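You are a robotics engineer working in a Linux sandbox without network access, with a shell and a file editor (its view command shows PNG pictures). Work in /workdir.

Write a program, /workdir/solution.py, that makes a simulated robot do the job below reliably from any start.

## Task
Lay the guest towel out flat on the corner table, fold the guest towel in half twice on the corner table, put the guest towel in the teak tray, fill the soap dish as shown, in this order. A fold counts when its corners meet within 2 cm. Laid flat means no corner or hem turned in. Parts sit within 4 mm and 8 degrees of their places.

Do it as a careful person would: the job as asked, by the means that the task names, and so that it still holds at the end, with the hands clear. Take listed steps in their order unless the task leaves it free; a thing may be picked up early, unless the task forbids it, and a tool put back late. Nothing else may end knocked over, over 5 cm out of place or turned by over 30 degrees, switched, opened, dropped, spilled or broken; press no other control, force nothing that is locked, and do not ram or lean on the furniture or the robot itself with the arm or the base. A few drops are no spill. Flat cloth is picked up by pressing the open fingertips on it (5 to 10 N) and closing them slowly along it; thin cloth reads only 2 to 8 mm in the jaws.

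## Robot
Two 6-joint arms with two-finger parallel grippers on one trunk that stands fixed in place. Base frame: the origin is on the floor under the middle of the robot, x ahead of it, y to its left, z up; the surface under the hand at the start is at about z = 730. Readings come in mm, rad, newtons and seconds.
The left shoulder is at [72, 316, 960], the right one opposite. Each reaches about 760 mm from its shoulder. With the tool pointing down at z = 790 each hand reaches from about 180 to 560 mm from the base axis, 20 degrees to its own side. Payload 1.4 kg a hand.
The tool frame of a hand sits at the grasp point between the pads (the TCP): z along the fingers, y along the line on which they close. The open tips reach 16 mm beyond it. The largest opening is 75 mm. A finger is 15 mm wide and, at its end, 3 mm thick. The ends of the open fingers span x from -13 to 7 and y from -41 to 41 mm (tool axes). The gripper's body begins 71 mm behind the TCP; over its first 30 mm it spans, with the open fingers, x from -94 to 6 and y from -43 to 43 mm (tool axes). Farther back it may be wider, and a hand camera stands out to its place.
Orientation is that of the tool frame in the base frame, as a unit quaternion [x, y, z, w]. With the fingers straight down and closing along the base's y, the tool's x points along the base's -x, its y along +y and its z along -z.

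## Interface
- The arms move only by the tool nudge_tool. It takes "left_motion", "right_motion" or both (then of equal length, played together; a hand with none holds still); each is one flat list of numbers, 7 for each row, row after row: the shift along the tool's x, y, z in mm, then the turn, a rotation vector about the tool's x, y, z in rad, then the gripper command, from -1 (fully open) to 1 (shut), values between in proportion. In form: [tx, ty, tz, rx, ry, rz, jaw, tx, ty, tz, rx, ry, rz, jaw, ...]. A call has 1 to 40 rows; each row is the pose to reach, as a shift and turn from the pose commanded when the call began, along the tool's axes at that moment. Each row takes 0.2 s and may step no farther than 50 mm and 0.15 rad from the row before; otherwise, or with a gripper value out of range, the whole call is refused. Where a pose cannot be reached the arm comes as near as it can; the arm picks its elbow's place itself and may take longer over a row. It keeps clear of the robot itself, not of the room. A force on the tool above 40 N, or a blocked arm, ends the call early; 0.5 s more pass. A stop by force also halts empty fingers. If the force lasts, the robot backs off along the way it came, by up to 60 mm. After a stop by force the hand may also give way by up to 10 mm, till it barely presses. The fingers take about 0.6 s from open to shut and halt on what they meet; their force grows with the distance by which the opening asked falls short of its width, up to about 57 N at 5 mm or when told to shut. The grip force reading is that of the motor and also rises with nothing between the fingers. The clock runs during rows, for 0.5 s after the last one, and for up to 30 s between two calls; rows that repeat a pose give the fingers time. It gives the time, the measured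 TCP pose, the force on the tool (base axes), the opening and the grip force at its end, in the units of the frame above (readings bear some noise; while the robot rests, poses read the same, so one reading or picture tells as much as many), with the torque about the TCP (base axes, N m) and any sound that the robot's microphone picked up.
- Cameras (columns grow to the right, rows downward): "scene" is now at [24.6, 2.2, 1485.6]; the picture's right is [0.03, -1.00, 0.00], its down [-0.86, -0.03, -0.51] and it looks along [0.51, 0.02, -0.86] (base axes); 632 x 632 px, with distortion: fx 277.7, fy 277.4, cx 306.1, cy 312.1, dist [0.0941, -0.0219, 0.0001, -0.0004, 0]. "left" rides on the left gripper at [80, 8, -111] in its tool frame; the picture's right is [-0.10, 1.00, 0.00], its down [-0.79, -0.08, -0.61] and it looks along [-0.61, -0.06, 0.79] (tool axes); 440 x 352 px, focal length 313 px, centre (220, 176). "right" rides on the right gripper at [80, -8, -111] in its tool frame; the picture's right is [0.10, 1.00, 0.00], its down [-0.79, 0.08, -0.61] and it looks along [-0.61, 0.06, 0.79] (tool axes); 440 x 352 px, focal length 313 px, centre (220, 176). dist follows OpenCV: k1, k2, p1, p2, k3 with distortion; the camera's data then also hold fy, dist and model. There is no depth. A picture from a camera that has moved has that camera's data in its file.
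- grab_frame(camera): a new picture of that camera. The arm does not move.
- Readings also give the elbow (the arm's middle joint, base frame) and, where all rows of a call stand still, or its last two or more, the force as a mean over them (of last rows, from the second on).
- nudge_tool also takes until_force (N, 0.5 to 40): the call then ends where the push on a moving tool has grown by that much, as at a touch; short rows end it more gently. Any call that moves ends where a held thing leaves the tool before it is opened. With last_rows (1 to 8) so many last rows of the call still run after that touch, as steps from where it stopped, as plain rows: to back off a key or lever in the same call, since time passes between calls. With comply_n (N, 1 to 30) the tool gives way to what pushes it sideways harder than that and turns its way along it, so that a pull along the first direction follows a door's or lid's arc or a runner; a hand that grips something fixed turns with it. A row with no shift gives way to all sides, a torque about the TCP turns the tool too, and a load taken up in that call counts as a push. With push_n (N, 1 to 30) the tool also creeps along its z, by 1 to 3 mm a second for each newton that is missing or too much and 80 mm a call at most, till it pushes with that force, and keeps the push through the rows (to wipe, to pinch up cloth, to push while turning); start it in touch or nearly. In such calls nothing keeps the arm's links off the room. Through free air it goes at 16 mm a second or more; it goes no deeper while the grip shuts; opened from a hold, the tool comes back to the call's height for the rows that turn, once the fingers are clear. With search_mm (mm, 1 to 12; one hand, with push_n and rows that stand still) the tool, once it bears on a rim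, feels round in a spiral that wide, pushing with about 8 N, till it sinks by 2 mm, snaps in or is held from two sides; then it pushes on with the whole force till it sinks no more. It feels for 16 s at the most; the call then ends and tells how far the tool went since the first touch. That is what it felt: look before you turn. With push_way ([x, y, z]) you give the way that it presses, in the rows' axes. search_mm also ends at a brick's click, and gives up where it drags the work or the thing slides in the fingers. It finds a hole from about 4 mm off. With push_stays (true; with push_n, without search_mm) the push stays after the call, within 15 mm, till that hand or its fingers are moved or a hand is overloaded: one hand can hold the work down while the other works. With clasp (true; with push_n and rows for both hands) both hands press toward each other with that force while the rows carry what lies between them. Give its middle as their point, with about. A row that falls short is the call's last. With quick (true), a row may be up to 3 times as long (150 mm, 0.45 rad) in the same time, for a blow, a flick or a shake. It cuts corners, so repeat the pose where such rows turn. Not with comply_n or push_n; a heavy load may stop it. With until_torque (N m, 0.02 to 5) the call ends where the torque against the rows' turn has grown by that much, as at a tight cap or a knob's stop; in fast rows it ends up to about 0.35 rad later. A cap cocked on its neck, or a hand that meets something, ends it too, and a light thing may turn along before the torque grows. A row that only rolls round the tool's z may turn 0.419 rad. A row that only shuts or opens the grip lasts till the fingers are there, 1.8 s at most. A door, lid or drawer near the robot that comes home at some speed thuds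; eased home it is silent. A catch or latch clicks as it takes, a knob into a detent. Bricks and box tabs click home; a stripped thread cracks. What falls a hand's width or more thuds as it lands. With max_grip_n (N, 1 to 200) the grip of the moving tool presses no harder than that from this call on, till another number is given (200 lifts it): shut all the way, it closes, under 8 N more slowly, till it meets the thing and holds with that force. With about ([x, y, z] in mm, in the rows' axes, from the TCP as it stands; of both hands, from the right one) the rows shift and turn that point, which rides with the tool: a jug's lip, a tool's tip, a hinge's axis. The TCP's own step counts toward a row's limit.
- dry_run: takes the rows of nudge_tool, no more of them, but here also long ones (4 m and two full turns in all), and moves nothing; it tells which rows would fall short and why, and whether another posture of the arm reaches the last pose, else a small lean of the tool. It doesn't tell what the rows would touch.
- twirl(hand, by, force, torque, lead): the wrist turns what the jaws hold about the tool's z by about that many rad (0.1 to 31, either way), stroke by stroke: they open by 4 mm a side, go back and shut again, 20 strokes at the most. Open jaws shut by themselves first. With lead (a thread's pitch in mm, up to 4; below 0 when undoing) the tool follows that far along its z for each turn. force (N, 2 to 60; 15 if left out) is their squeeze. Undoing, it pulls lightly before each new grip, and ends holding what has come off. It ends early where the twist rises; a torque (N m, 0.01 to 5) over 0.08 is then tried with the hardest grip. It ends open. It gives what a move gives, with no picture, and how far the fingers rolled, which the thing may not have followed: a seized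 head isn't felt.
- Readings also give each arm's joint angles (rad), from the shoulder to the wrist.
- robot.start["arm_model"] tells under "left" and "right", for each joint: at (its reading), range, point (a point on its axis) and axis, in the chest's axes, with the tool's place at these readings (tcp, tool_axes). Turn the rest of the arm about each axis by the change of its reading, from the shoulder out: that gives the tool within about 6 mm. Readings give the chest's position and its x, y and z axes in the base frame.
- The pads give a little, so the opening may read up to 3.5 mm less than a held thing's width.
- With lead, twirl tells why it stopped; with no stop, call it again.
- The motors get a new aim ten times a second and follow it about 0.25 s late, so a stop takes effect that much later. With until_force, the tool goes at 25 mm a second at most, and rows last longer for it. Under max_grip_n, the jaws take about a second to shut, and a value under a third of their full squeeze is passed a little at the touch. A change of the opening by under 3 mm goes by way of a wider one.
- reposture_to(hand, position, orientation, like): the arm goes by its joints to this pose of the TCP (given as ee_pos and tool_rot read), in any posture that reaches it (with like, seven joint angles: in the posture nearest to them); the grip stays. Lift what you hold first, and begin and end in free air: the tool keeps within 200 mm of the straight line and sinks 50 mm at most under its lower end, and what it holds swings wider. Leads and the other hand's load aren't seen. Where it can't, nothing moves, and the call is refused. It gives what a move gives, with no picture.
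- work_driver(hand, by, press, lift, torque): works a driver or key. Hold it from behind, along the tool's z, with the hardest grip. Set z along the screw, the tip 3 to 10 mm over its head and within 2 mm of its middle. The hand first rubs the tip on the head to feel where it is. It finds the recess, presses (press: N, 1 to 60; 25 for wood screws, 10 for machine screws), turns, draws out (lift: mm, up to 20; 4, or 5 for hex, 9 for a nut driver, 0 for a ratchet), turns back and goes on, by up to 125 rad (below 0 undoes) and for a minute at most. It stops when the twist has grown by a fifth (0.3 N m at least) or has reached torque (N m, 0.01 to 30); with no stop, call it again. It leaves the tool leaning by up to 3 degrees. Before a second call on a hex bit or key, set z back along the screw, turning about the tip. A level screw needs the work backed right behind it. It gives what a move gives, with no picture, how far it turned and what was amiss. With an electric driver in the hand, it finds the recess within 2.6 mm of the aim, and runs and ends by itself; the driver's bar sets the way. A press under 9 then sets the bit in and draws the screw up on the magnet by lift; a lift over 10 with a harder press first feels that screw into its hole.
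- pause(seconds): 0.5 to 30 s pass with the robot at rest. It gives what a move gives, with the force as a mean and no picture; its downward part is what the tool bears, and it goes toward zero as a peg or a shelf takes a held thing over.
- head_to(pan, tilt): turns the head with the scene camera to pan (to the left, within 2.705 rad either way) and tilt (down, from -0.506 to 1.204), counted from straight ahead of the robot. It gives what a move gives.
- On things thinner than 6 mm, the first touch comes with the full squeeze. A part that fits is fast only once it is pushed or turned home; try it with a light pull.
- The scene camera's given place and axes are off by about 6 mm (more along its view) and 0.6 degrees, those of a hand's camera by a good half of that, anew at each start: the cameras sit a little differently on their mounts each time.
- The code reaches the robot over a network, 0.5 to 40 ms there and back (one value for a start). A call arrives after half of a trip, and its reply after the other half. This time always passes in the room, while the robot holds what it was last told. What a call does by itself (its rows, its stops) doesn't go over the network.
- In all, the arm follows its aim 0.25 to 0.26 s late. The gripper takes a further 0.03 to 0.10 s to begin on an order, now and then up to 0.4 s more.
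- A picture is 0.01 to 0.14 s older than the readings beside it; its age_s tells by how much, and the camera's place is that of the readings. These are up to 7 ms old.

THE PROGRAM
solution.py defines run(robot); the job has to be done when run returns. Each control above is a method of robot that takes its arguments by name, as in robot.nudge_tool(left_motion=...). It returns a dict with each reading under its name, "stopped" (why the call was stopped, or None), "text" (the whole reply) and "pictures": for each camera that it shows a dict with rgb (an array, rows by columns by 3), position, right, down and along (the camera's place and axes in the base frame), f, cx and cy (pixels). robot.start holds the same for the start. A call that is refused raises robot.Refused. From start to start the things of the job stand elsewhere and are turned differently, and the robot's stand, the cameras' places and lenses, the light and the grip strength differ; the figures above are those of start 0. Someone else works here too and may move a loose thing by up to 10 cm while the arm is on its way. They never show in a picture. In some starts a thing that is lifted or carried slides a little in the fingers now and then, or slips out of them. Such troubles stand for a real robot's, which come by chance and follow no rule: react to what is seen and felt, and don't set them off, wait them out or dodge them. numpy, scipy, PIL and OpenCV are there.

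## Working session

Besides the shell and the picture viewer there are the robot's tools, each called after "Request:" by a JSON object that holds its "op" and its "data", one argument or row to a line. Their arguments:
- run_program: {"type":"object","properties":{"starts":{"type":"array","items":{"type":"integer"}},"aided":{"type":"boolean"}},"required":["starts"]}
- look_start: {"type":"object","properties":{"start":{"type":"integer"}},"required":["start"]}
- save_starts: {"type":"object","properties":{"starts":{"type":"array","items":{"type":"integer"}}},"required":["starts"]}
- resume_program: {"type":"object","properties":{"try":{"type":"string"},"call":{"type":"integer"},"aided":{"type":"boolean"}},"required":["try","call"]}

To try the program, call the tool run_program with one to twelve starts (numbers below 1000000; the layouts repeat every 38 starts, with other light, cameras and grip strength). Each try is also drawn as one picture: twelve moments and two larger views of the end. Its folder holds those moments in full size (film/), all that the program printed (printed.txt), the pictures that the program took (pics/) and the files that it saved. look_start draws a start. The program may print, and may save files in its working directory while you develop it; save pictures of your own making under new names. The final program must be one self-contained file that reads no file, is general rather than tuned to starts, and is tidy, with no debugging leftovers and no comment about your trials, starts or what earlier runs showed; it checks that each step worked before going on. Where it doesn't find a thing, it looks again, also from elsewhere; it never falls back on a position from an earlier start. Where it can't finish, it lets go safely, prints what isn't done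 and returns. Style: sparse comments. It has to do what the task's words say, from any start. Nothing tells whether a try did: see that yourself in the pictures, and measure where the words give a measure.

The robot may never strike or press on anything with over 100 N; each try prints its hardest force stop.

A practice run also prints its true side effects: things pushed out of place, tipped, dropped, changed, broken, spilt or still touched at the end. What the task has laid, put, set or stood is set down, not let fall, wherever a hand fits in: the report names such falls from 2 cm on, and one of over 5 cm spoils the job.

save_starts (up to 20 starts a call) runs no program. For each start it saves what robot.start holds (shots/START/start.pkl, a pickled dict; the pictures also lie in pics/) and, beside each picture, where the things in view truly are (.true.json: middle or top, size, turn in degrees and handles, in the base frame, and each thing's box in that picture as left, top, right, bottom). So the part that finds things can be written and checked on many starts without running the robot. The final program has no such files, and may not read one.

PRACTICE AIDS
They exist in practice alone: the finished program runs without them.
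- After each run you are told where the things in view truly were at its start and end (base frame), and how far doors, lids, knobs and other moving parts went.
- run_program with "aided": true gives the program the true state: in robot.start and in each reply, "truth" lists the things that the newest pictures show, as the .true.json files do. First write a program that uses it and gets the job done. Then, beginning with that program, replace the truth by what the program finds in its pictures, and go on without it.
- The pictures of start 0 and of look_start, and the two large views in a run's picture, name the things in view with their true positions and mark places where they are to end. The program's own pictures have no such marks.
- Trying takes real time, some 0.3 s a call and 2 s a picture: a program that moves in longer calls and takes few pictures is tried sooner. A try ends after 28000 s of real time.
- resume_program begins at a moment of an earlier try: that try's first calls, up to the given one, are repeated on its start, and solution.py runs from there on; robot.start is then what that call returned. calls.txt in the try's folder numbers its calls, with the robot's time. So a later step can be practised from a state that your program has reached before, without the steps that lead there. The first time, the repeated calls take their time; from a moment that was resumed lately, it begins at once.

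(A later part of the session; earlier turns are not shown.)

```bash
cd /workdir; cat src/c_motion.py src/d_clothvision.py
```

```text
# ---------------------------------------------------------------- arms

FINGER_BALLS = [(-3, y, 0, 14) for y in (-28, 28)] + [(-12, y, -45, 25) for y in (-42, 42)]
BODY_BALLS = [(-15, -42, -88, 28), (-15, 42, -88, 28), (-62, -14, -102, 36), (-62, 14, -102, 36),
              (-44, 0, -166, 42), (86, 0, -118, 30)]
BALLS = np.array(FINGER_BALLS + BODY_BALLS, float)
UPPER_ARM, FOREARM, WRIST = 264.0, 252.24, 74.0
LEANS = np.array(sorted(product(*[np.arange(-1.2, 1.21, 0.05)] * 2), key=norm))


def frame(pose):
    pose = np.asarray(pose, float)
    return rot(at_height(-across(pose[..., 4:6]), 0.0)) @ rot_z(pose[..., 3]) @ DOWN


def bearing(side, point):
    return angle_of(np.asarray(point, float)[..., :2] - BASES[side])


def make_pose(xy, z, heading, lean=(0, 0)):
    return np.array([xy[0], xy[1], z, heading, lean[0], lean[1]], float)


def shifted(pose, xy=(0, 0), z=0):
    return pose[:6] + make_pose(xy, z, 0)


def pose_of(side, position, axes):
    lean = unit(axes[:2, 2]) * np.arccos(np.clip(-axes[2, 2], -1, 1))
    level = frame(make_pose((0, 0), 0, 0, lean)).T @ axes
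    out = bearing(side, position)
    return make_pose(position, position[2], out + wrap(-angle_of(level[:, 0]) - out), lean)


def arm_chain(side, poses):
    """For each pose the slack to the joint limits (in about mm), and balls that enclose the arm."""
    axes = frame(poses)
    fingers = axes[:, :, 2]
    palm = poses[:, :3] - 166.3 * fingers - 44 * axes[:, :, 0]
    out = at_height(way(bearing(side, palm)), 0.0)
    aside = np.cross(UP, out)
    swing = np.arcsin(np.clip((fingers * aside).sum(1), -1, 1))[:, None]
    pitch = np.arctan2(-fingers[:, 2], (fingers * out).sum(1))[:, None]
    link = np.cos(pitch) * out - np.sin(pitch) * UP
    level = np.cos(swing) * aside - np.sin(swing) * link
    roll = np.arccos(np.clip((axes[:, :, 1] * level).sum(1), -1, 1))
    shoulder, wrist = at_height(BASES[side], 960.0) + 20 * out, palm - WRIST * link
    span = norm(wrist - shoulder)
    bend = np.arccos(np.clip((span ** 2 - UPPER_ARM ** 2 - FOREARM ** 2) / (2 * UPPER_ARM * FOREARM), -1, 1))
    tip = np.arctan2(((wrist - shoulder) * out).sum(1), (wrist - shoulder)[:, 2])
    tip -= np.arctan2(FOREARM * np.sin(bend), UPPER_ARM + FOREARM * np.cos(bend))
    flex = pitch[:, 0] - tip - bend + 1.3306
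    joints = np.min([2.74 - bend, 1.49 - np.abs(flex), 1.3 - np.abs(swing[:, 0]), 2.01 - roll, tip + 1.0], 0)
    elbow = shoulder + UPPER_ARM * (np.sin(tip)[:, None] * out + np.cos(tip)[:, None] * UP)
    hand = poses[:, None, :3] + BALLS[:, :3] @ axes.transpose(0, 2, 1)
    centres = np.concatenate([hand, np.stack([wrist, (wrist + elbow) / 2], 1)], 1)
    return np.minimum(509 - span, 100 * joints), centres, np.append(BALLS[:, 3], [45, 45])


class Arms:
    """Moves the hands through poses in the base frame, clear of the known obstacles."""

    def __init__(self, robot):
        self.robot, self.reading = robot, robot.start
        self.obstacles = [(Rect((PLATE_FRONT - 130, 0), 0, (260, 2 * PLATE_SIDE)), PLATE_Z - 16, PLATE_Z)]
        self.swing = {"left": 0.6, "right": 0.0}
        self.tilt = {side: np.zeros(2) for side in SIDES}
        self.aim = {side: np.append(self.pose(side), OPEN) for side in SIDES}
        self.adrift = set(SIDES)

    def pose(self, side):
        axes = Rotation.from_quat(self.reading[side + "_tool_rot"]).as_matrix()
        pose = pose_of(side, self.reading[side + "_ee_pos"], axes)
        return 2 * pose - self.as_read(side, pose)

    def as_read(self, side, poses):
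        """The poses less the tilt (outward, sideways) that the hand has beyond its readings."""
        poses = np.array(poses, float)
        out = way(bearing(side, poses))
        poses[..., 4:6] -= out * self.tilt[side][0] + across(out) * self.tilt[side][1]
        return poses

    def add_tilt(self, side, tilt):
        told = self.as_read(side, self.aim[side])
        self.tilt[side] += tilt
        self.aim[side] += told - self.as_read(side, self.aim[side])

    def gap(self, side):
        return self.reading[side + "_finger_gap"]

    def slack(self, side, poses):
        """How far each pose stays from joint limits and obstacles; negative if it will not do."""
        slack, centres, radii = arm_chain(side, np.atleast_2d(self.as_read(side, poses)))
        above = (centres[..., 2] - radii)[:, len(FINGER_BALLS):].min(1) - TABLE_Z
        slack = np.minimum(slack, above - 12)
        for rect, low, high in self.obstacles:
            local = at_height(rect.local(centres[..., :2]), centres[..., 2] - (low + high) / 2)
            gaps = box_distance(local, np.append(rect.size, high - low) / 2) - radii
            slack = np.minimum(slack, gaps.min(1) - 8)
        return slack

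    def eased(self, side, pose):
        """The pose with as little extra lean as makes it possible."""
        for leans in (LEANS[:1], LEANS[:150], LEANS):
            trials = np.tile(pose, (len(leans), 1))
            trials[:, 4:6] += leans
            slack = np.minimum(self.slack(side, trials), 0)
            if slack.max() == 0:
                break
        return trials[slack.argmax()]

    def stance(self, side, point, headings, costs=0, cant=0.1):
        """The best pose at a point for one of the headings, with the fingertips nearly level, and its cost."""
        headings = np.atleast_1d(headings)
        out = bearing(side, point)
        index, ahead, aside = product(range(len(headings)), np.arange(-0.6, 0.66, 0.04), np.linspace(-cant, cant, 9)).T
        index = index.astype(int)
        heading = out + wrap(headings[index] - out)
        lean = way(heading) * ahead[:, None] + across(way(heading)) * aside[:, None]
        poses = np.column_stack([np.tile(point, (len(index), 1)), heading, lean])
        cost = np.broadcast_to(costs, headings.shape)[index] + np.abs(ahead) + 0.4 * np.abs(aside) / max(cant, 0.1)
        cost += 0.03 * np.abs(heading - out) + np.where(self.slack(side, poses) < 3, np.inf, 0)
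        return poses[cost.argmin()], cost.min()

    def move(self, ways, speed=40, rest=0, **options):
        """Takes each hand through its poses, in step; a seventh number in a pose is the jaws' opening."""
        paths = {side: [self.aim[side]] for side in ways}
        for goals in zip(*[np.atleast_2d(poses) if isinstance(poses, np.ndarray) else poses for poses in ways.values()]):
            legs = [(paths[side][-1], self.eased(side, np.append(goal, paths[side][-1][6])[:7]))
                    for side, goal in zip(ways, goals)]
            count = max(self._rows_for(start, end, speed) for start, end in legs)
            for side, (start, end) in zip(ways, legs):
                paths[side] += [self.eased(side, pose) for pose in np.linspace(start, end, count + 1)[1:]]
        paths = np.stack([paths[side] for side in ways], 1)
        rows = []
        for start, end in zip(paths, paths[1:]):
            count = max(self._rows_for(*leg, 49, 0.148) for leg in zip(start, end))
            rows += list(np.linspace(start, end, count + 1)[1:])
        rows += rows[-1:] * rest
        return all(self._send(list(ways), np.array(rows[k:k + 40]), options) for k in range(0, len(rows), 40))

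    @staticmethod
    def _rows_for(start, end, speed, turn=0.12):
        step = end - start
        return int(np.ceil(max(norm(step[:3]) / speed, abs(step[6]) / speed, 1,
                               8 * norm(rot_vector(frame(start + step / 8) @ frame(start).T)) / turn,
                               8 * norm(rot_vector(frame(end - step / 8) @ frame(end).T)) / turn)))

    def _send(self, sides, rows, options):
        motions = {}
        for side, path in zip(sides, rows.transpose(1, 0, 2)):
            axes, path = frame(self.as_read(side, self.aim[side])), self.as_read(side, path)
            steps = [(path[:, :3] - self.aim[side][:3]) @ axes, rot_vector(axes.T @ frame(path)),
                     np.clip(1 - 2 * path[:, 6:] / OPEN, -1, 1)]
            motions[side + "_motion"] = np.hstack(steps).ravel().tolist()
        self.reading = self.robot.nudge_tool(**motions, **options)
        done = not self.reading["stopped"] and "short" not in self.reading["text"]
        for side, goal in zip(sides, rows[-1]):
            self.aim[side] = goal if done else np.append(self.pose(side), goal[6])
        if not done:
            self.adrift.update(sides)
        return done

    def grip(self, sides, opening, speed=25, **options):
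        return self.move({side: np.append(self.aim[side][:6], opening) for side in sides}, speed, **options)

    def travel(self, goals, speed=45, safe=TABLE_Z + 100):
        """Lifts the hands, swings them round their bases and lowers them to their goals."""
        ways = {}
        for side, goal in goals.items():
            ends = np.array([self.aim[side], np.append(goal, self.aim[side][6])[:7]])
            ends[:, 2] = np.maximum(ends[:, 2], safe)
            poses = np.linspace(*ends, 4)
            radii, angles = np.linspace(*norm(ends[:, :2] - BASES[side]), 4), np.linspace(*bearing(side, ends), 4)
            poses[:, :2] = BASES[side] + radii[:, None] * way(angles)
            ways[side] = list(poses) + [goal]
        return self.move(ways, speed)

    def settle(self, goals, tolerance=1.0, rounds=3):
        """Corrects the aim until the hands are read at their goals."""
        for _ in range(rounds):
            misses = {side: goal[:6] - self.pose(side) for side, goal in goals.items()}
            if max(max(norm(miss[:3]), 60 * norm(miss[3:])) for miss in misses.values()) < tolerance:
                break
            limit = np.repeat([15, 0.08], 3)
            self.move({side: self.aim[side][:6] + np.clip(miss, -limit, limit) for side, miss in misses.items()})

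    def park(self, sides=SIDES):
        """Takes the hands out of the scene camera's view of the table."""
        goals = {}
        for side in sides:
            out = self.swing[side]
            goal = make_pose(BASES[side] + 330 * way(out), 1210, out, 1.5 * way(out))
            if norm(goal - self.aim[side][:6]) > 1:
                goals[side] = goal
        if goals:
            self.travel(goals)
        for side in self.adrift & set(goals):
            turn = Rotation.from_matrix(frame(self.as_read(side, goals[side]))).as_quat()
            self.reading = self.robot.reposture_to(hand=side, position=goals[side][:3].tolist(), orientation=turn.tolist())
            self.aim[side] = np.append(goals[side], self.aim[side][6])
            self.adrift.remove(side)


# ---------------------------------------------------------------- seeing the towel

CLOTH_Z = TABLE_Z + 3


class Corner:
    """A tip of the towel's outline; out is the heading in which it points."""

    def __init__(self, tip, out, spread=np.pi / 2, fit=0.0):
        self.tip, self.out, self.spread, self.fit = np.array(tip[:2], float), out, spread, fit

    @property
    def quality(self):
        """Near one for a true corner that lies flat."""
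        return self.fit - 0.5 * abs(self.spread - np.pi / 2)


def cloth_evidence(view):
    other = np.max([view.colours[name] for name in ("beige", "wood", "pink", "blue")], 0)
    return view.colours["teal"] - other


def fit_corner(view, guess, search=0, z=CLOTH_Z, length=70):
    """Fits a wedge to the cloth's border near a guessed corner."""
    evidence = cloth_evidence(view)

    def score(wedges, depths=(-4, -1.5, 1.5, 4)):
        wedges = np.asarray(wedges)[..., None, :]
        edge, along, depth = product([-1, 1], np.linspace(5, length, 14), depths).T
        heading = way(wedges[..., 2] + np.pi + edge * wedges[..., 3] / 2)
        points = wedges[..., :2] + heading * along[:, None] - across(heading) * (edge * depth)[:, None]
        return (view.read(evidence, at_height(points, z)) * np.sign(depth)).mean(-1)

    offsets = np.arange(-search, search + 1, 3.0)
    trials = product(offsets, offsets, np.arange(-2, 3) * 0.1, [0]) + [*guess.tip, guess.out, guess.spread]
    best, fit = climb(score, trials[score(trials, (-7, -3, 3, 7)).argmax()], [2, 2, 0.05, 0.08])
    return Corner(best, best[2], best[3], fit)


def towel_outline(view, table):
    """Evenly spaced points round the towel, anticlockwise, with its white stripe filled in."""
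    grid = Grid(table.grown(60), 2.0)
    teal = np.uint8(view.chart(view.colours["teal"], grid, CLOTH_Z) > 0.5)
    mask = cv2.morphologyEx(cv2.morphologyEx(teal, cv2.MORPH_OPEN, disc(1)), cv2.MORPH_CLOSE, disc(8))
    contours = cv2.findContours(mask, cv2.RETR_EXTERNAL, cv2.CHAIN_APPROX_NONE)[0]
    contour = max(contours, key=cv2.contourArea, default=None)
    if contour is None or cv2.contourArea(contour) < 500:
        raise Trouble("the towel is not in sight")
    points = ndimage.gaussian_filter1d(grid.xy(contour[::-1, 0]), 1, axis=0, mode="wrap")
    run = np.cumsum(norm(points - np.roll(points, 1, 0)))
    marks = np.arange(0, run[-1], 2.0)
    return np.column_stack([np.interp(marks, run, axis, period=run[-1]) for axis in points.T])


def find_corners(view, outline):
    """The tips of an outline, the most corner-like first."""
    before, after = unit(np.roll(outline, 20, 0) - outline), unit(np.roll(outline, -20, 0) - outline)
    spread = (angle_of(before) - angle_of(after)) % (2 * np.pi)
    tips = np.flatnonzero((spread == ndimage.minimum_filter1d(spread, 31, mode="wrap")) & (spread < 2.3))
    guesses = [Corner(outline[k], angle_of(-before[k] - after[k]), spread[k]) for k in tips]
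    return sorted((fit_corner(view, guess, 3, length=48) for guess in guesses), key=lambda corner: -corner.quality)


def towel_quad(view, outline):
    """The four corners of a towel that lies as a rectangle, anticlockwise."""
    box = cv2.boxPoints(cv2.minAreaRect(np.float32(outline))).astype(float)
    box = box[np.argsort(angle_of(box - box.mean(0)))]
    outs = angle_of(unit(box - np.roll(box, 1, 0)) + unit(box - np.roll(box, -1, 0)))
    return [fit_corner(view, Corner(tip, out), 24) for tip, out in zip(box, outs)]
```

```bash
cd /workdir; cat src/d_partvision.py src/e_bench.py
```

```text
# ---------------------------------------------------------------- seeing with the hand cameras

FINGER_OUTLINE = np.array([(-25, 0.7, -25), (-5.5, 0.7, 16), (5.2, 0.7, 16), (5.2, 3.2, 16), (3.7, 8, -12), (3.5, 21, -40)])
ROUNDING = {"bar": 5.0}
MATTNESS = {"blue": 0.2, "wood": 0.5, "pink": 1.0}


def on_fingers(points, hand, gap):
    """Places in the room of points given on one finger, for both fingers."""
    return hand[:3] + (np.add(points, [0, gap / 2, 0]) * [[[1, 1, 1]], [[1, -1, 1]]]) @ frame(hand).T


class HandView(View):
    """A hand camera's picture, put right by what is known of the hand's tilt and the camera's mount."""

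    def __init__(self, picture, hand, as_read, gap, mount):
        turn = frame(hand) @ frame(as_read).T
        axes = {key: turn @ picture[key] for key in ("right", "down", "along")}
        eye = hand[:3] + turn @ (picture["position"] - hand[:3]) + mount @ list(axes.values())
        super().__init__({**picture, **axes, "position": eye})
        self.hand, self.gap = hand, gap
        self.clear = np.ones(self.rgb.shape[:2], np.float32)
        tip, root = FINGER_OUTLINE[:5], [*FINGER_OUTLINE[[0, 4]], (4, 33, -62), (-70, 0, -62), (4, 0, -75)]
        palm = on_fingers(product([-94, 6], [-90, 90], [-68, -90]), hand, 0)[0]
        for hull in (*on_fingers(tip, hand, gap), *on_fingers(root, hand, gap), palm):
            self.hide(hull)

    def hide(self, hull):
        self.clear *= 1 - cv2.dilate(self.cover(hull), disc(4))


def find_mount(views):
    """The shift of a hand camera, along its own axes, that puts the fingers where it sees them."""
    outline = np.linspace(FINGER_OUTLINE[:-1], FINGER_OUTLINE[1:], 9, axis=1)[:, 1:-1].reshape(-1, 3)
    inward = np.repeat([(0, 1, 0), (0, 1, 0), (-0.8, 0, -0.6), (0, -1, 0), (0, -1, 0)], 7, 0)

    def score(shifts, depth):
        total = 0
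        for view in views:
            shift = (np.asarray(shifts) @ view.axes.T)[..., None, None, :]
            inner, outer = (view.read(view.rgb, on_fingers(outline + sign * depth * inward, view.hand, view.gap) - shift)
                            for sign in (1, -1))
            total = total + np.tanh((outer.max(-1) - inner.max(-1)) / 150).mean((-1, -2))
        return total

    trials = product(*[np.arange(-8, 9, 1.0)] * 2, np.arange(-12, 13, 4.0))
    return climb(lambda shift: score(shift, 0.5), trials[score(trials, 1.2).argmax()], [0.5, 0.5, 2])[0]


def edge_points(name, places, eye, count):
    """Points along a part's edges, their inward ways and their weights; a place is the pose of its foot."""
    places, radius = np.asarray(places), ROUNDING.get(name, 0.0)
    half = np.array(SIZES[name]) / 2 - radius
    face, level, along = product(range(4), [1, -1], np.linspace(-0.9, 0.9, count)).T
    outward, axes = way(face * np.pi / 2), np.swapaxes(frame(places) @ DOWN, -1, -2)
    local = at_height((outward + across(outward) * along[:, None]) * half[:2], radius + half[2] * (1 + level))
    points = places[..., None, :3] + local @ axes
    facing = ramp(((eye - points) * (at_height(outward, 0.0) @ axes)).sum(-1), 0, 4)
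    normal = unit(np.cross(at_height(across(outward), 0.0) @ axes, eye - points))
    weights = np.where(level > 0, 1 - facing * MATTNESS[COLOURS[name]], facing * MATTNESS[COLOURS[name]])
    return points + normal * radius, -normal, weights


def step_across(view, image, points, inward):
    """The change of an image across edge points, and whether those are in clear sight."""
    clear = view.read(view.clear, points + inward) * view.read(view.clear, points - inward) > 0.99
    return view.read(image, points + inward) - view.read(image, points - inward), clear


def edge_score(view, name, places, depth, count):
    points, inward, weights = edge_points(name, places, view.eye, count)
    inward *= depth * max(SIZES[name][0] / 150, 1)
    tint, clear = step_across(view, view.tints[COLOURS[name]], points, inward)
    contrast = ramp(norm(step_across(view, view.rgb, points, inward)[0]), 5, 45)
    return ((tint + contrast * ramp(tint, 0, 0.1)) * weights * clear).sum(-1) / (2 * (weights * clear).sum(-1) + 0.6 * count)


def snap_to_edges(view, name, place, guess, doubt):
    pixel = norm(place[:3] - view.eye) / view.focal[0]
    tint, plain = view.tints[COLOURS[name]], view.rgb / 255
    for image, reach in ((tint, 7), (tint, 4), (plain, 2), (plain, 2)):
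        points, inward, weights = edge_points(name, place, view.eye, 20)
        depths = pixel * np.linspace(-reach, reach, 41)[:, None]
        step, clear = step_across(view, image, points + depths[..., None] * inward, pixel * inward)
        step = ndimage.gaussian_filter1d(step if image is tint else norm(step), 10 / reach, axis=0, mode="nearest")
        best = step.argmax(0)
        weights = weights * clear.all(0) * (best % 40 > 0) * ramp(step.max(0), 0.03, 0.15)
        edges = points + depths[best] * inward

        def misses(trial):
            moved, normal, _ = edge_points(name, trial, view.eye, 20)
            miss = ((moved - edges) * normal).sum(1) / (0.2 * reach * pixel)
            return np.append(weights * np.sign(miss) * np.sqrt(np.log1p(miss ** 2)), (trial - guess) / doubt)

        place = least_squares(misses, place, x_scale=[1, 1, 1, 0.02, 0.02, 0.02], ftol=1e-4).x
    return place


def fit_part(view, name, guess, doubt):
    """The place where the part's edges show best, and how well (up to one); doubt is in (xy, z, yaw, lean)."""
    def span(limit, step):
        return np.arange(-(limit // step), limit // step + 1) * step

    def best_near(place, offsets, turns, depth):
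        trials = place + product(offsets, offsets, [0], turns, [0], [0])
        return trials[edge_score(view, name, trials, depth, 5).argmax()]

    rough = best_near(guess, span(doubt[0], 3), span(doubt[2], 0.06), 4)
    sight = view.eye - rough[:3] - UP * SIZES[name][2]
    found = []
    for rise in span(doubt[1], 10):
        place = shifted(rough, rise * sight[:2] / sight[2], rise)
        place = best_near(place, span(min(doubt[0], 12), 1.5), span(min(doubt[2], 0.065), 0.03), 2)
        place = snap_to_edges(view, name, place, guess, np.repeat(doubt, [2, 1, 1, 2]))
        found.append((place, edge_score(view, name, place, 1.0, 12)))
    return max(found, key=lambda item: item[1])


# ---------------------------------------------------------------- the workplace

CLEARANCE = 32.0


class Bench:
    """The robot together with what it has seen of the table."""

    def __init__(self, robot):
        self.robot, self.arms = robot, Arms(robot)
        self.table = self.card = None
        self.things, self.stacked = {}, []
        self.mounts = {side: np.zeros(3) for side in SIDES}

    def shoot(self, side):
        hand = self.arms.pose(side)
        return self.robot.grab_frame(camera=side)["pictures"][side], hand, self.arms.as_read(side, hand), self.arms.gap(side)

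    def look(self, camera="scene"):
        if camera in SIDES:
            return HandView(*self.shoot(camera), self.mounts[camera])
        return View(self.robot.grab_frame(camera=camera)["pictures"][camera])

    def calibrate(self, side, name):
        """Learns the camera's mount from the fingers, and the hand's tilt from a thing that stands level."""
        arms, size = self.arms, SIZES[name]
        for _ in range(3):
            rect, shots = self.things[name], []
            for turn in (-0.7, 0, 0.7):
                heading = bearing(side, rect.centre) + turn
                pose = make_pose(rect.centre - 0.38 * size[0] * way(heading), TABLE_Z + 45 + 0.5 * size[0], heading)
                arms.travel({side: np.append(pose, OPEN)})
                shots.append(self.shoot(side))
            self.mounts[side] = find_mount([HandView(*shot, np.zeros(3)) for shot in shots])
            tilts = []
            for shot in shots:
                view = HandView(*shot, self.mounts[side])
                place, fit = fit_part(view, name, make_pose(rect.centre, TABLE_Z, rect.yaw), (42, 20, 0.18, 0.08))
                note('calib', side, self.mounts[side], fit, place[:3] - [*rect.centre, TABLE_Z], np.degrees(Rect((0, 0), bearing(side, view.hand), (0, 0)).local(-place[4:])))  #D
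                if fit > 0.35:
                    tilts.append(Rect((0, 0), bearing(side, view.hand), (0, 0)).local(-place[4:]))
            if len(tilts) > 1:
                return arms.add_tilt(side, np.median(tilts, 0))
            self.refresh()
        raise Trouble(f"the {name} is not in sight")

    def survey(self):
        self.arms.park()
        view = self.look()
        self.table = find_table(view)
        self.card = self.table and find_card(view, self.table)
        if not self.card:
            raise Trouble("the table is not in sight")
        table, card, (depth, length) = self.table, self.card, TABLE_SIZE
        walls = [Rect(table.world((depth / 2 + 200, 0)), table.yaw, (400, 3000)),
                 Rect(table.world((0, -length / 2 - 200)), table.yaw, (3000, 400))]
        self.arms.obstacles += [(wall, 0, 2500) for wall in walls] + [(walls[1].grown(200), 1380, 2500)]
        for up in np.linspace(0, CARD_HEIGHT, 5, endpoint=False):
            slab = Rect(card.world((up * CARD_SLOPE + 60, 0)), card.yaw, (120, CARD_WIDTH + 20))
            self.arms.obstacles.append((slab, TABLE_Z, TABLE_Z + up + CARD_HEIGHT / 5))
        self.arms.swing["right"] = np.clip((table.corners()[:, 1].min() + 560) / 350, -1.1, 0)
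        self.refresh()

    def refresh(self, sides=SIDES):
        self.arms.park(sides)
        view = self.look()
        self.things = find_things(view, self.table, self.card, self.stacked)
        return view


def choose_site(bench):
    """The patch of table for the flat towel that is easiest to reach and to clear."""
    table, things = bench.table, bench.things

    def cost(site):
        corners = site.corners()
        behind_plate = np.maximum(corners[:, 0] - PLATE_FRONT - 55, np.abs(corners[:, 1]) - PLATE_SIDE - 130)
        margins = [-table.distance(corners).max() - 22, behind_plate.min(), site.gap(bench.card) - 25,
                   site.gap(things["dish"]) - CLEARANCE]
        reaches = np.array([norm(corners[0] - BASES["left"]), norm(corners[1] - BASES["right"])])
        gaps = np.array([site.gap(rect) for rect in things.values()])
        return (-0.5 * np.minimum(margins, 0).sum() + (np.maximum(reaches - 500, 0) ** 2).sum() / 8000
                + (gaps < CLEARANCE).sum() + ramp(gaps, 80, CLEARANCE).sum() + reaches.sum() / 1000)

    spots = table.world(product(np.arange(-125, -50, 5), np.arange(-40, 101, 5)))
    return min((Rect(spot, table.yaw, (TOWEL_WIDTH, TOWEL_LENGTH)) for spot in spots), key=cost)


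def tray_berth(bench, site):
    """The place nearest to the tray's own that leaves the site free."""
    table, tray = bench.table, bench.things["tray"]
    skew = wrap(table.yaw - tray.yaw, np.pi)
    for share in (0, 0.5, 1):
        for shift in np.arange(0, 400, 5):
            berth = Rect(tray.centre - shift * table.axes[1], tray.yaw + share * skew, tray.size)
            if table.local(berth.corners())[:, 1].min() < 25 - TABLE_SIZE[1] / 2:
                break
            if site.gap(berth) > CLEARANCE + 45:
                return berth
    return berth


def slide_tray(bench, goal):
    """Slides the tray by its left rim."""
    arms = bench.arms
    for _ in range(4):
        tray = bench.things["tray"]
        yaw, turn = bench.table.yaw + wrap(tray.yaw - bench.table.yaw, np.pi), wrap(goal.yaw - tray.yaw, np.pi)
        note('tray off', tray.centre - goal.centre, np.degrees(turn))  #D
        if norm(goal.centre - tray.centre) < 22 and abs(turn) < 0.1:
            return
        track = [Rect(place, place[2], tray.size) for place in np.linspace([*tray.centre, yaw], [*goal.centre, yaw + turn], 3)]
        rims = [rect.world((0, tray.size[1] / 2 - 3)) for rect in track]
        grasp, cost = arms.stance("right", at_height(rims[0], TABLE_Z + SIZES["tray"][2]), yaw + np.array([0, np.pi]), cant=0.25)
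        if np.isinf(cost):
            break
        arms.travel({"right": np.append(shifted(grasp, z=35), 55)})
        arms.move({"right": grasp}, speed=15, rest=1)
        arms.grip(["right"], SHUT, speed=14)
        if arms.gap("right") > 1:
            arms.move({"right": [make_pose(rim, grasp[2] + 2, grasp[3] + rect.yaw - yaw, grasp[4:])
                                 for rim, rect in zip(rims[1:], track[1:])]}, speed=12, rest=1)
        arms.grip(["right"], 40)
        bench.refresh()
    raise Trouble("the tray did not slide to its place")
```

```bash
cd /workdir; cat src/g_towel.py; cat dev/build.sh dev/tail.py dev/x9.py
```

```text
# ---------------------------------------------------------------- handling the towel

SIGNS = {"left": 1, "right": -1}
OTHER = {"left": "right", "right": "left"}
PINCH_OPENING = 52.0
TOUCH_Z = CLOTH_Z + TIP
PRESS = 17.0
PRESS_Z = TOUCH_Z - PRESS
NEAR = -TOWEL_WIDTH / 2


def pinch_point(corner, heading, margin=6):
    """Where to set the hand so that both fingertips stand just inside a corner."""
    inward = way(corner.out + np.pi + np.array([1, -1]) * (np.pi - corner.spread) / 2)
    depths = margin + PINCH_OPENING / 2 * np.abs(inward @ across(way(heading))) + 8 * np.abs(inward @ way(heading))
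    return corner.tip + np.linalg.solve(inward, depths)


def tips_at(xy, stance, above=0):
    """The pose with the fingertips that far above a place on the cloth."""
    return np.append(at_height(xy, CLOTH_Z + above) - TIP * frame(stance)[:, 2], stance[3:6])


def trailing(length, run):
    """Stops (distance gone, height of the fingertips) that lay hanging cloth down with its hem trailing."""
    heights = np.array([1.06, 0.85, 0.55, 0.25, 0]) * length
    return zip(np.array([0, 0.35, 0.72, 0.92, 1]) * length + np.array([0, 0.6, 0.8, 0.9, 1]) * (run - length), heights)


class Towel:
    """Lays the towel out on the site, a Rect whose first axis points away from the robot."""

    def __init__(self, bench, site):
        self.bench, self.arms, self.site = bench, bench.arms, site
        self.turns = {}

    def corners(self):
        view = self.bench.look()
        return find_corners(view, towel_outline(view, self.bench.table))

    def corner_stance(self, side, corner):
        turns = np.arange(-12, 12) * np.pi / 12
        costs = 0.5 * np.abs(wrap(turns, np.pi)) + 0.1 * np.abs(turns)
        return self.arms.stance(side, at_height(corner.tip - 30 * way(corner.out), PRESS_Z), corner.out + turns, costs)

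    def quad(self):
        """The corners of the towel's outline by name, as in ("near", "left")."""
        view = self.bench.look()
        outline = towel_outline(view, self.bench.table)
        corners = towel_quad(view, outline)
        first = np.argmax([np.cos(corner.out - self.site.yaw - np.pi / 4) for corner in corners])
        names = (("far", "left"), ("near", "left"), ("near", "right"), ("far", "right"))
        return dict(zip(names, corners[first:] + corners[:first])), outline

    def press(self, poses, tolerance=4):
        """Sets the fingertips down on the cloth."""
        arms = self.arms
        hover = {side: shifted(pose, z=16) for side, pose in poses.items()}
        arms.move({side: shifted(pose, arms.aim[side][:2] - arms.pose(side)[:2]) for side, pose in hover.items()}, speed=15, rest=1)
        arms.settle(hover, tolerance, 2)
        arms.move({side: shifted(arms.aim[side], z=pose[2] - PRESS - arms.aim[side][2]) for side, pose in poses.items()},
                  speed=15, rest=1)

    def gather(self, sides):
        """Closes the pressed fingertips along the cloth and lifts the pleat a little."""
        arms = self.arms
        peek('press', sides)  #D
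        arms.move({side: np.append(shifted(arms.aim[side], z=6), SHUT) for side in sides}, speed=12, rest=1)
        arms.move({side: shifted(arms.aim[side], z=45) for side in sides}, speed=20)
        self.check_hold(sides)

    def pinch(self, side, corner):
        """Pinches a corner, aiming by the hand camera."""
        stance, _ = self.corner_stance(side, corner)
        self.arms.travel({side: np.append(tips_at(pinch_point(corner, stance[3]), stance, 28), PINCH_OPENING)})
        seen = fit_corner(self.bench.look(side), corner, 27)
        note('pinch', side, corner.tip, 'seen', seen.tip - corner.tip, 'fit %.2f' % seen.fit, np.degrees([seen.out, seen.spread, *stance[3:]]))  #D
        if seen.fit < 0.15:
            raise Trouble("the towel's corner is not where it was")
        outward = self.site.yaw + SIGNS[side] * np.pi / 2
        self.turns[side] = outward + wrap(seen.out - outward) - stance[3]
        self.press({side: tips_at(pinch_point(seen, stance[3]), stance)})
        self.gather([side])

    def check_hold(self, sides):
        if any(self.arms.gap(side) < 1 for side in sides):
            raise Trouble("the towel is not in the fingers")

    def holding(self, side, local, height, out):
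        """The pose over a place on the site in which the held corner points out (counted towards its own side)."""
        xy = self.site.world(local)
        ahead = bearing(side, xy)
        heading = self.site.yaw + SIGNS[side] * out - self.turns[side]
        return make_pose(xy, TOUCH_Z + height, np.clip(heading, ahead - 1.8, ahead + 1.8))

    def carry(self, stops, span, out, **options):
        """Moves both hands abreast through (depth on the site, height) stops."""
        self.arms.move({side: [self.holding(side, (depth, SIGNS[side] * span / 2), height, out) for depth, height in stops]
                        for side in SIDES}, **{"speed": 25, **options})
        self.check_hold(SIDES)

    def stretch(self, depth, height, out, start, limit):
        """Parts the hands until the cloth holds them back; gives the span that it allows."""
        for span in np.arange(start, limit + 1, 25):
            self.carry([(depth, height)], span, out)
            reached = norm(self.arms.pose("left")[:3] - self.arms.pose("right")[:3])
            note('stretch', span, reached)  #D
            if span - reached > 11:
                break
        return reached - 0.5 * (span - reached)

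    def release(self, strokes, opening=PINCH_OPENING):
        """Undoes the pinches: the fingertips spread the cloth as they open, and stroke it out."""
        arms = self.arms
        arms.move({side: [np.append(shifted(arms.aim[side], z=-14), SHUT),
                          np.append(shifted(arms.aim[side], 0.5 * stroke, -12), opening),
                          np.append(shifted(arms.aim[side], stroke, -10), opening)]
                   for side, stroke in strokes.items()}, speed=10, rest=1)
        arms.move({side: shifted(arms.aim[side], z=90) for side in strokes}, speed=20)

    def draw_tail(self, side):
        """Lets the towel hang from one hand, then trails it so that its lowest corner lies free."""
        sign = SIGNS[side]
        top = self.site.world((-40, -sign * 130))
        ahead = bearing(side, top)
        start = self.arms.aim[side]
        hanging = make_pose(top, 1330, ahead, 1.5 * way(ahead))
        rising = make_pose((start[:2] + top) / 2, 1080, (start[3] + ahead) / 2, 0.6 * way(ahead))
        self.arms.move({side: [rising, hanging]}, speed=30, rest=3)
        self.check_hold([side])
        peek('hang')  #D
        self.arms.move({side: [self.holding(side, (-40, sign * aside), height, np.pi / 2)
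                               for aside, height in ((70, 460), (250, 360), (290, 230))]}, speed=25)
        self.check_hold([side])

    def spread(self):
        """Works from any heap to a hold on both ends of a long edge."""
        arms = self.arms
        arms.park()
        options = [(self.corner_stance(side, corner), side, corner) for corner in self.corners()[:4] for side in SIDES]
        _, first, corner = min(options, key=lambda o: 0.05 * o[0][1] - o[2].quality
                               - 0.03 * SIGNS[o[1]] * np.sin(o[2].out - self.site.yaw))
        self.pinch(first, corner)
        self.draw_tail(first)
        second = OTHER[first]
        self.pinch(second, max(self.corners(), key=lambda c: SIGNS[second] * self.site.local(c.tip)[1] + 60 * c.quality))
        span = self.stretch(NEAR + 250, 280, np.pi / 2, 480, 580) - 10
        peek('diag')  #D
        self.carry([(NEAR + 270 - gone, max(height, 30)) for gone, height in trailing(220, 260)], span, np.pi / 2)
        arms.move({second: self.holding(second, (NEAR + 5, SIGNS[second] * 230), 8, np.pi / 2)})
        self.release({second: np.zeros(2)})
        arms.park([second])
        expected = self.site.world((NEAR + 220, SIGNS[second] * 130))
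        self.pinch(second, min(self.corners(), key=lambda c: norm(c.tip - expected) - 100 * c.quality))

    def lay(self):
        span = self.stretch(NEAR + 30, 320, np.pi / 4, 400, 500)
        self.carry([(NEAR - 35, 315)], span, np.pi / 4, rest=3)
        peek('edge')  #D
        self.carry([(NEAR - 35 + gone, height + 2) for gone, height in trailing(275, 300)], span, np.pi / 4, speed=20)
        peek('laid')  #D
        self.release({side: np.array([16, SIGNS[side] * 20]) @ self.site.axes for side in SIDES})
        peek('free', SIDES)  #D
        self.arms.park()

    def trail(self, ends, direction, length, run):
        """Lays the hanging halves down on each other; the hands go that way and let go at the ends."""
        arms, stops = self.arms, list(trailing(length, run))
        ways = {side: [shifted(end, (gone - run) * direction, height) for gone, height in stops] for side, end in ends.items()}
        arms.move({side: [shifted(arms.aim[side], z=way[0][2] + 15 - arms.aim[side][2]), shifted(way[0], z=15)]
                   for side, way in ways.items()}, speed=20, rest=3)
        peek('up'); pairs()  #D
        arms.move(ways, speed=20, rest=1)
        self.check_hold(ends)
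        peek('down'); pairs()  #D
        arms.move({side: [np.append(shifted(end, 15 * direction, 5), 60), shifted(end, 35 * direction, 75)]
                   for side, end in ends.items()}, speed=14)

    def fold_lengthwise(self):
        """Lifts the towel by the two ends of its middle line and trails both halves down together."""
        arms, site = self.arms, self.site
        quad, _ = self.quad()
        corners = {side: quad["near", side] for side in SIDES}

        def on_edge(side, distance, above=0):
            corner = corners[side]
            along = corner.out + np.pi + SIGNS[side] * corner.spread / 2
            spot = corner.tip + distance * way(along) - 20 * SIGNS[side] * across(way(along))
            middle = at_height(spot + (TOWEL_WIDTH / 2 - distance) * way(along), TOUCH_Z)
            return tips_at(spot, arms.stance(side, middle, along + np.array([-0.5, 0.5]) * np.pi)[0], above)

        arms.travel({side: np.append(on_edge(side, 75, 28), PINCH_OPENING) for side in SIDES})
        for distance, search in ((85, 27), (TOWEL_WIDTH / 2 + 6, 6)):
            corners = {side: fit_corner(self.bench.look(side), corners[side], search, length=100,
                                        z=CLOTH_Z if search > 6 else (arms.pose(side)[:3] + TIP * frame(arms.pose(side))[:, 2])[2]) for side in SIDES}
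            note('near', [(c.tip, np.degrees([c.out, c.spread]), round(c.fit, 2)) for c in corners.values()])  #D
            arms.move({side: shifted(arms.aim[side], z=TOUCH_Z + 20 - arms.aim[side][2]) for side in SIDES}, speed=20)
            poses = {side: on_edge(side, distance) for side in SIDES}
            self.press(poses, 1.5)
            note('miss', [arms.pose(s) - poses[s] for s in SIDES])  #D
        self.gather(SIDES)
        span = TOWEL_LENGTH - 40
        ends = {side: make_pose(site.world((NEAR + 60, SIGNS[side] * span / 2)), TOUCH_Z + 2,
                                pose[3] - wrap(pose[3] - site.yaw - np.pi / 2, np.pi)) for side, pose in poses.items()}
        self.trail(ends, -site.axes[0], 130, 210)
#!/bin/bash
# build.sh [experiment.py|-] [kept.pkl]
cd /workdir
{ cat src/[a-z]_*.py; [ -n "$1" ] && [ "$1" != - ] && cat dev/$1; [ -n "$2" ] && python3 -c "print('KEPT=%r'%open('$2','rb').read())"; cat dev/tail.py; } > solution.py
python3 -m py_compile solution.py && echo built


# ================================================================ development only
import pickle as _pk, time as _tm, traceback as _tb
np.set_printoptions(precision=1, suppress=True, linewidth=200)
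_G = {'truth': {}, 'n': 0, 'calls': 0, 't': 0}
def _w(*a):
    with open('log.txt', 'a') as f: print(*[round(float(x), 2) if isinstance(x, (float, np.floating)) else x for x in a], file=f)
def note(*a): _w('#', *a)
def tw():
    t = _G['truth'].get('guest towel')
    return t and np.array(t['own_corners'])
def peek(name, cams=('scene',)):
    if not _G['aided']: return
    for c in cams: _G['robot'].grab_frame(camera=c, _name=name)
def keep(name, **state):
    for v in state.values(): pass
    _w('@ keep', name, 'call', _G['calls'])
    _pk.dump((_G['calls'], _freeze(state)), open('keep_%s.pkl' % name, 'wb'))
def _freeze(o):
    if isinstance(o, _Proxy): return ('__robot',)
    if isinstance(o, dict): return {k: _freeze(v) for k, v in o.items()}
    if isinstance(o, (list, tuple)): return type(o)(_freeze(v) for v in o)
    if hasattr(o, '__dict__') and type(o).__name__ in globals(): return ('__obj', type(o).__name__, id(o), _freeze(o.__dict__))
    return o
def _thaw(o, seen):
    if isinstance(o, tuple) and len(o) and isinstance(o[0], str) and o[0] == '__robot': return _G['robot']
    if isinstance(o, tuple) and len(o) and isinstance(o[0], str) and o[0] == '__obj':
        if o[2] not in seen:
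            seen[o[2]] = object.__new__(globals()[o[1]]); seen[o[2]].__dict__.update(_thaw(o[3], seen))
        return seen[o[2]]
    if isinstance(o, dict): return {k: _thaw(v, seen) for k, v in o.items()}
    if isinstance(o, (list, tuple)): return type(o)(_thaw(v, seen) for v in o)
    return o
def restore():
    _G['calls'], s = _pk.loads(KEPT); return _thaw(s, {})
class _Proxy:
    def __init__(s, r): s._r = r; s.start = r.start; s.Refused = r.Refused; s._see(r.start)
    def _see(s, r): _G['truth'].update({t['name']: t for t in r.get('truth') or []})
    def __getattr__(s, name):
        def call(_name='', **kw):
            t0 = _tm.time(); r = getattr(s._r, name)(**kw); s._see(r); _G['calls'] += 1
            if name == 'grab_frame':
                _G['n'] += 1; c = kw['camera']; fn = 'p%03d_%s%s' % (_G['n'], c[0], _name and '_' + _name)
                p = dict(r['pictures'][c]); p['rgb'] = cv2.imencode('.png', p['rgb'])[1]
                _pk.dump((p, r.get('truth'), _G.get('last')), open(fn + '.pkl', 'wb'))
                t = [t for t in r.get('truth') or [] if t['name'] == 'guest towel']
                _w('%d pic' % _G['calls'], fn, *([str(np.array(t[0]['own_corners']).astype(int).tolist()).replace(' ', ''), t[0]['lies_open'], t[0]['top_z']] if t and c == 'scene' else []))
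            else:
                _G['last'] = {k: v for k, v in r.items() if k not in ('pictures', 'text', 'truth')}; _G['t'] = r['time_s']
                o = ['%d t%.0f' % (_G['calls'], r['time_s']), '' if name == 'nudge_tool' else name]
                for h in SIDES:
                    if h + '_motion' in kw or kw.get('hand') == h:
                        p = pose_of(h, r[h + '_ee_pos'], Rotation.from_quat(r[h + '_tool_rot']).as_matrix())
                        o += [h[0], 'n%d' % (len(kw.get(h + '_motion', [])) // 7), p[:3], np.degrees(p[3:]).round().astype(int), 'F', np.round(r[h + '_ft_force']).astype(int), 'g', r[h + '_finger_gap']]
                odd = [l for l in r['text'].split('\n') if not l.startswith(('time_s', 'left_', 'right_', 'chest', 'head', 'left joints allow', 'right joints allow', 'hardest', 'stops so'))]
                _w(*o, *(['!!', r['stopped'], odd] if odd or r['stopped'] else []))
            return r
        return call
_main = globals().get('experiment') or run
def run(robot):
    _G['aided'] = 'truth' in robot.start; _G['robot'] = _Proxy(robot); t0 = _tm.time()
    try: _main(_G['robot'])
    except Exception:
        _w(_tb.format_exc()); print(_tb.format_exc()[-400:])
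    print('calls', _G['calls'], 'sim', _G['t'], 'real', int(_tm.time() - t0))
def pairs(t=''):
    K = tw()
    if K is not None: note('PAIRS', t, '3-0', K[3]-K[0], '2-1', K[2]-K[1], '1-0', K[1]-K[0], 'max', int(norm(K[:,None]-K).max()))
def stripe(w,s,c,h,opening):
    a=w.arms; b=w.bench
    a.travel({s:np.append(make_pose(c,TOUCH_Z+28,h),opening)}); v=b.look(s)
    m=(1-v.colours['teal'])*ramp(v.light,-1.5,-1)*v.clear
    def sc(t):
        t=np.asarray(t)[...,None,:]; u,d=product(np.linspace(-45,45,19),[-16,-13,-7,-4,4,7,13,16]).T
        pts=c+way(h+t[...,1])*u[:,None]+across(way(h))*(d+t[...,0])[...,None]
        return (v.read(m,at_height(pts,738))*np.sign(10-abs(d))).mean(-1)
    T=product(np.arange(-35,36,2),np.arange(-3,4)*.05); t,val=climb(sc,T[sc(T).argmax()],[1,.02]); note('stripe',t[0],np.degrees(t[1]),val)
    return c+across(way(h))*t[0],h+t[1]

def pp(t):
    peek(t); K=tw(); pairs(t); print(t,'3-0',K[3]-K[0],'2-1',K[2]-K[1],'1-0',K[1]-K[0],'max',int(norm(K[:,None]-K).max()))
def lay1(w,s,end,d,h,stops,tilt,lean,speed=20):
    a=w.arms; R0=frame(make_pose((0,0),0,h)); u=at_height(across(d),0.); n=at_height(across(way(h)),0.); W=[]
    for (gone,height) in stops:
        sl=1-height/stops[0][1]
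        R=rot(u*sl*np.pi/2)@rot(-n*tilt)@rot(u*(lean-sl*np.pi/2))@R0
        tip=at_height(end+(gone-stops[-1][0])*d,CLOTH_Z+12+height); W.append(pose_of(s,tip-TIP*R[:,2],R))
    note('slack',a.slack(s,np.array(W)))
    up=shifted(W[0],z=15); first=up.copy(); first[:2]=(a.aim[s][:2]+up[:2])/2
    a.move({s:[first,up]},speed=30,rest=3); pp('up'); a.move({s:W},speed=speed,rest=1); pp('   down')
def experiment(robot):
    S=restore(); w=S['w']; a=w.arms; b=w.bench; site=w.site
    OFF,OP=32,75
    Q,o=w.quad(); c=np.mean([q.tip for q in Q.values()],0); h=angle_of(Q['near','left'].tip-Q['near','right'].tip)-np.pi/2
    s='right'; c,_=stripe(w,s,c,h,OP); d=site.axes[1]
    P=make_pose(c+OFF*way(h),TOUCH_Z-4,h); w.press({s:P},1.5); w.gather([s]); print(a.gap(s)); pp('held')
    LONG=list(trailing(230,320)); SHORT=[(0,245),(15,215),(60,160),(130,80),(195,0)]; COMB=[(0,245),(30,205),(130,185),(200,130),(270,55),(300,0)]
    LONG=list(trailing(220,290)); SHORT=[(0,235),(15,205),(60,150),(125,75),(190,0)]; MID=[(0,235),(30,205),(95,150),(165,75),(215,0)]
    for name,st,lean in (('long',LONG,-.35),('short',SHORT,-.35),('mid',MID,-.35),('long',LONG,0),('short',SHORT,0),('mid',MID,0)):
        print(name,lean); lay1(w,s,site.world((-20,-220+st[-1][0])),d,site.yaw,st,0,lean)
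    a.move({s:[np.append(shifted(a.aim[s],15*d,5),60),shifted(a.aim[s],35*d,75)]},speed=14); a.park(); pp('q')
    T=np.array(_G['truth']['guest towel']['corners']); T=T[np.argsort(T[:,0])][:2,:2]; T=T[np.argsort(T[:,1])]; h=angle_of(T[1]-T[0]); e=-across(way(h))
    P=make_pose(T.mean(0)+52*e,TOUCH_Z,h); a.travel({s:np.append(shifted(P,z=45),75)})
    w.press({s:P},1.5); w.gather([s]); print(a.gap(s)); pp('held')
    a.move({s:shifted(P,z=100)},speed=20,rest=2); pp('lift'); peek('lift',[s])
    a.move({s:[shifted(P,60*e,100),shifted(P,20*e,50),shifted(P,z=14)]},speed=15,rest=1); pp('set')
    a.move({s:[np.append(shifted(P,z=-2),0),np.append(shifted(P,-38*e,-2),75),shifted(P,-45*e,70)]},speed=12); a.park(); pp('t')
```

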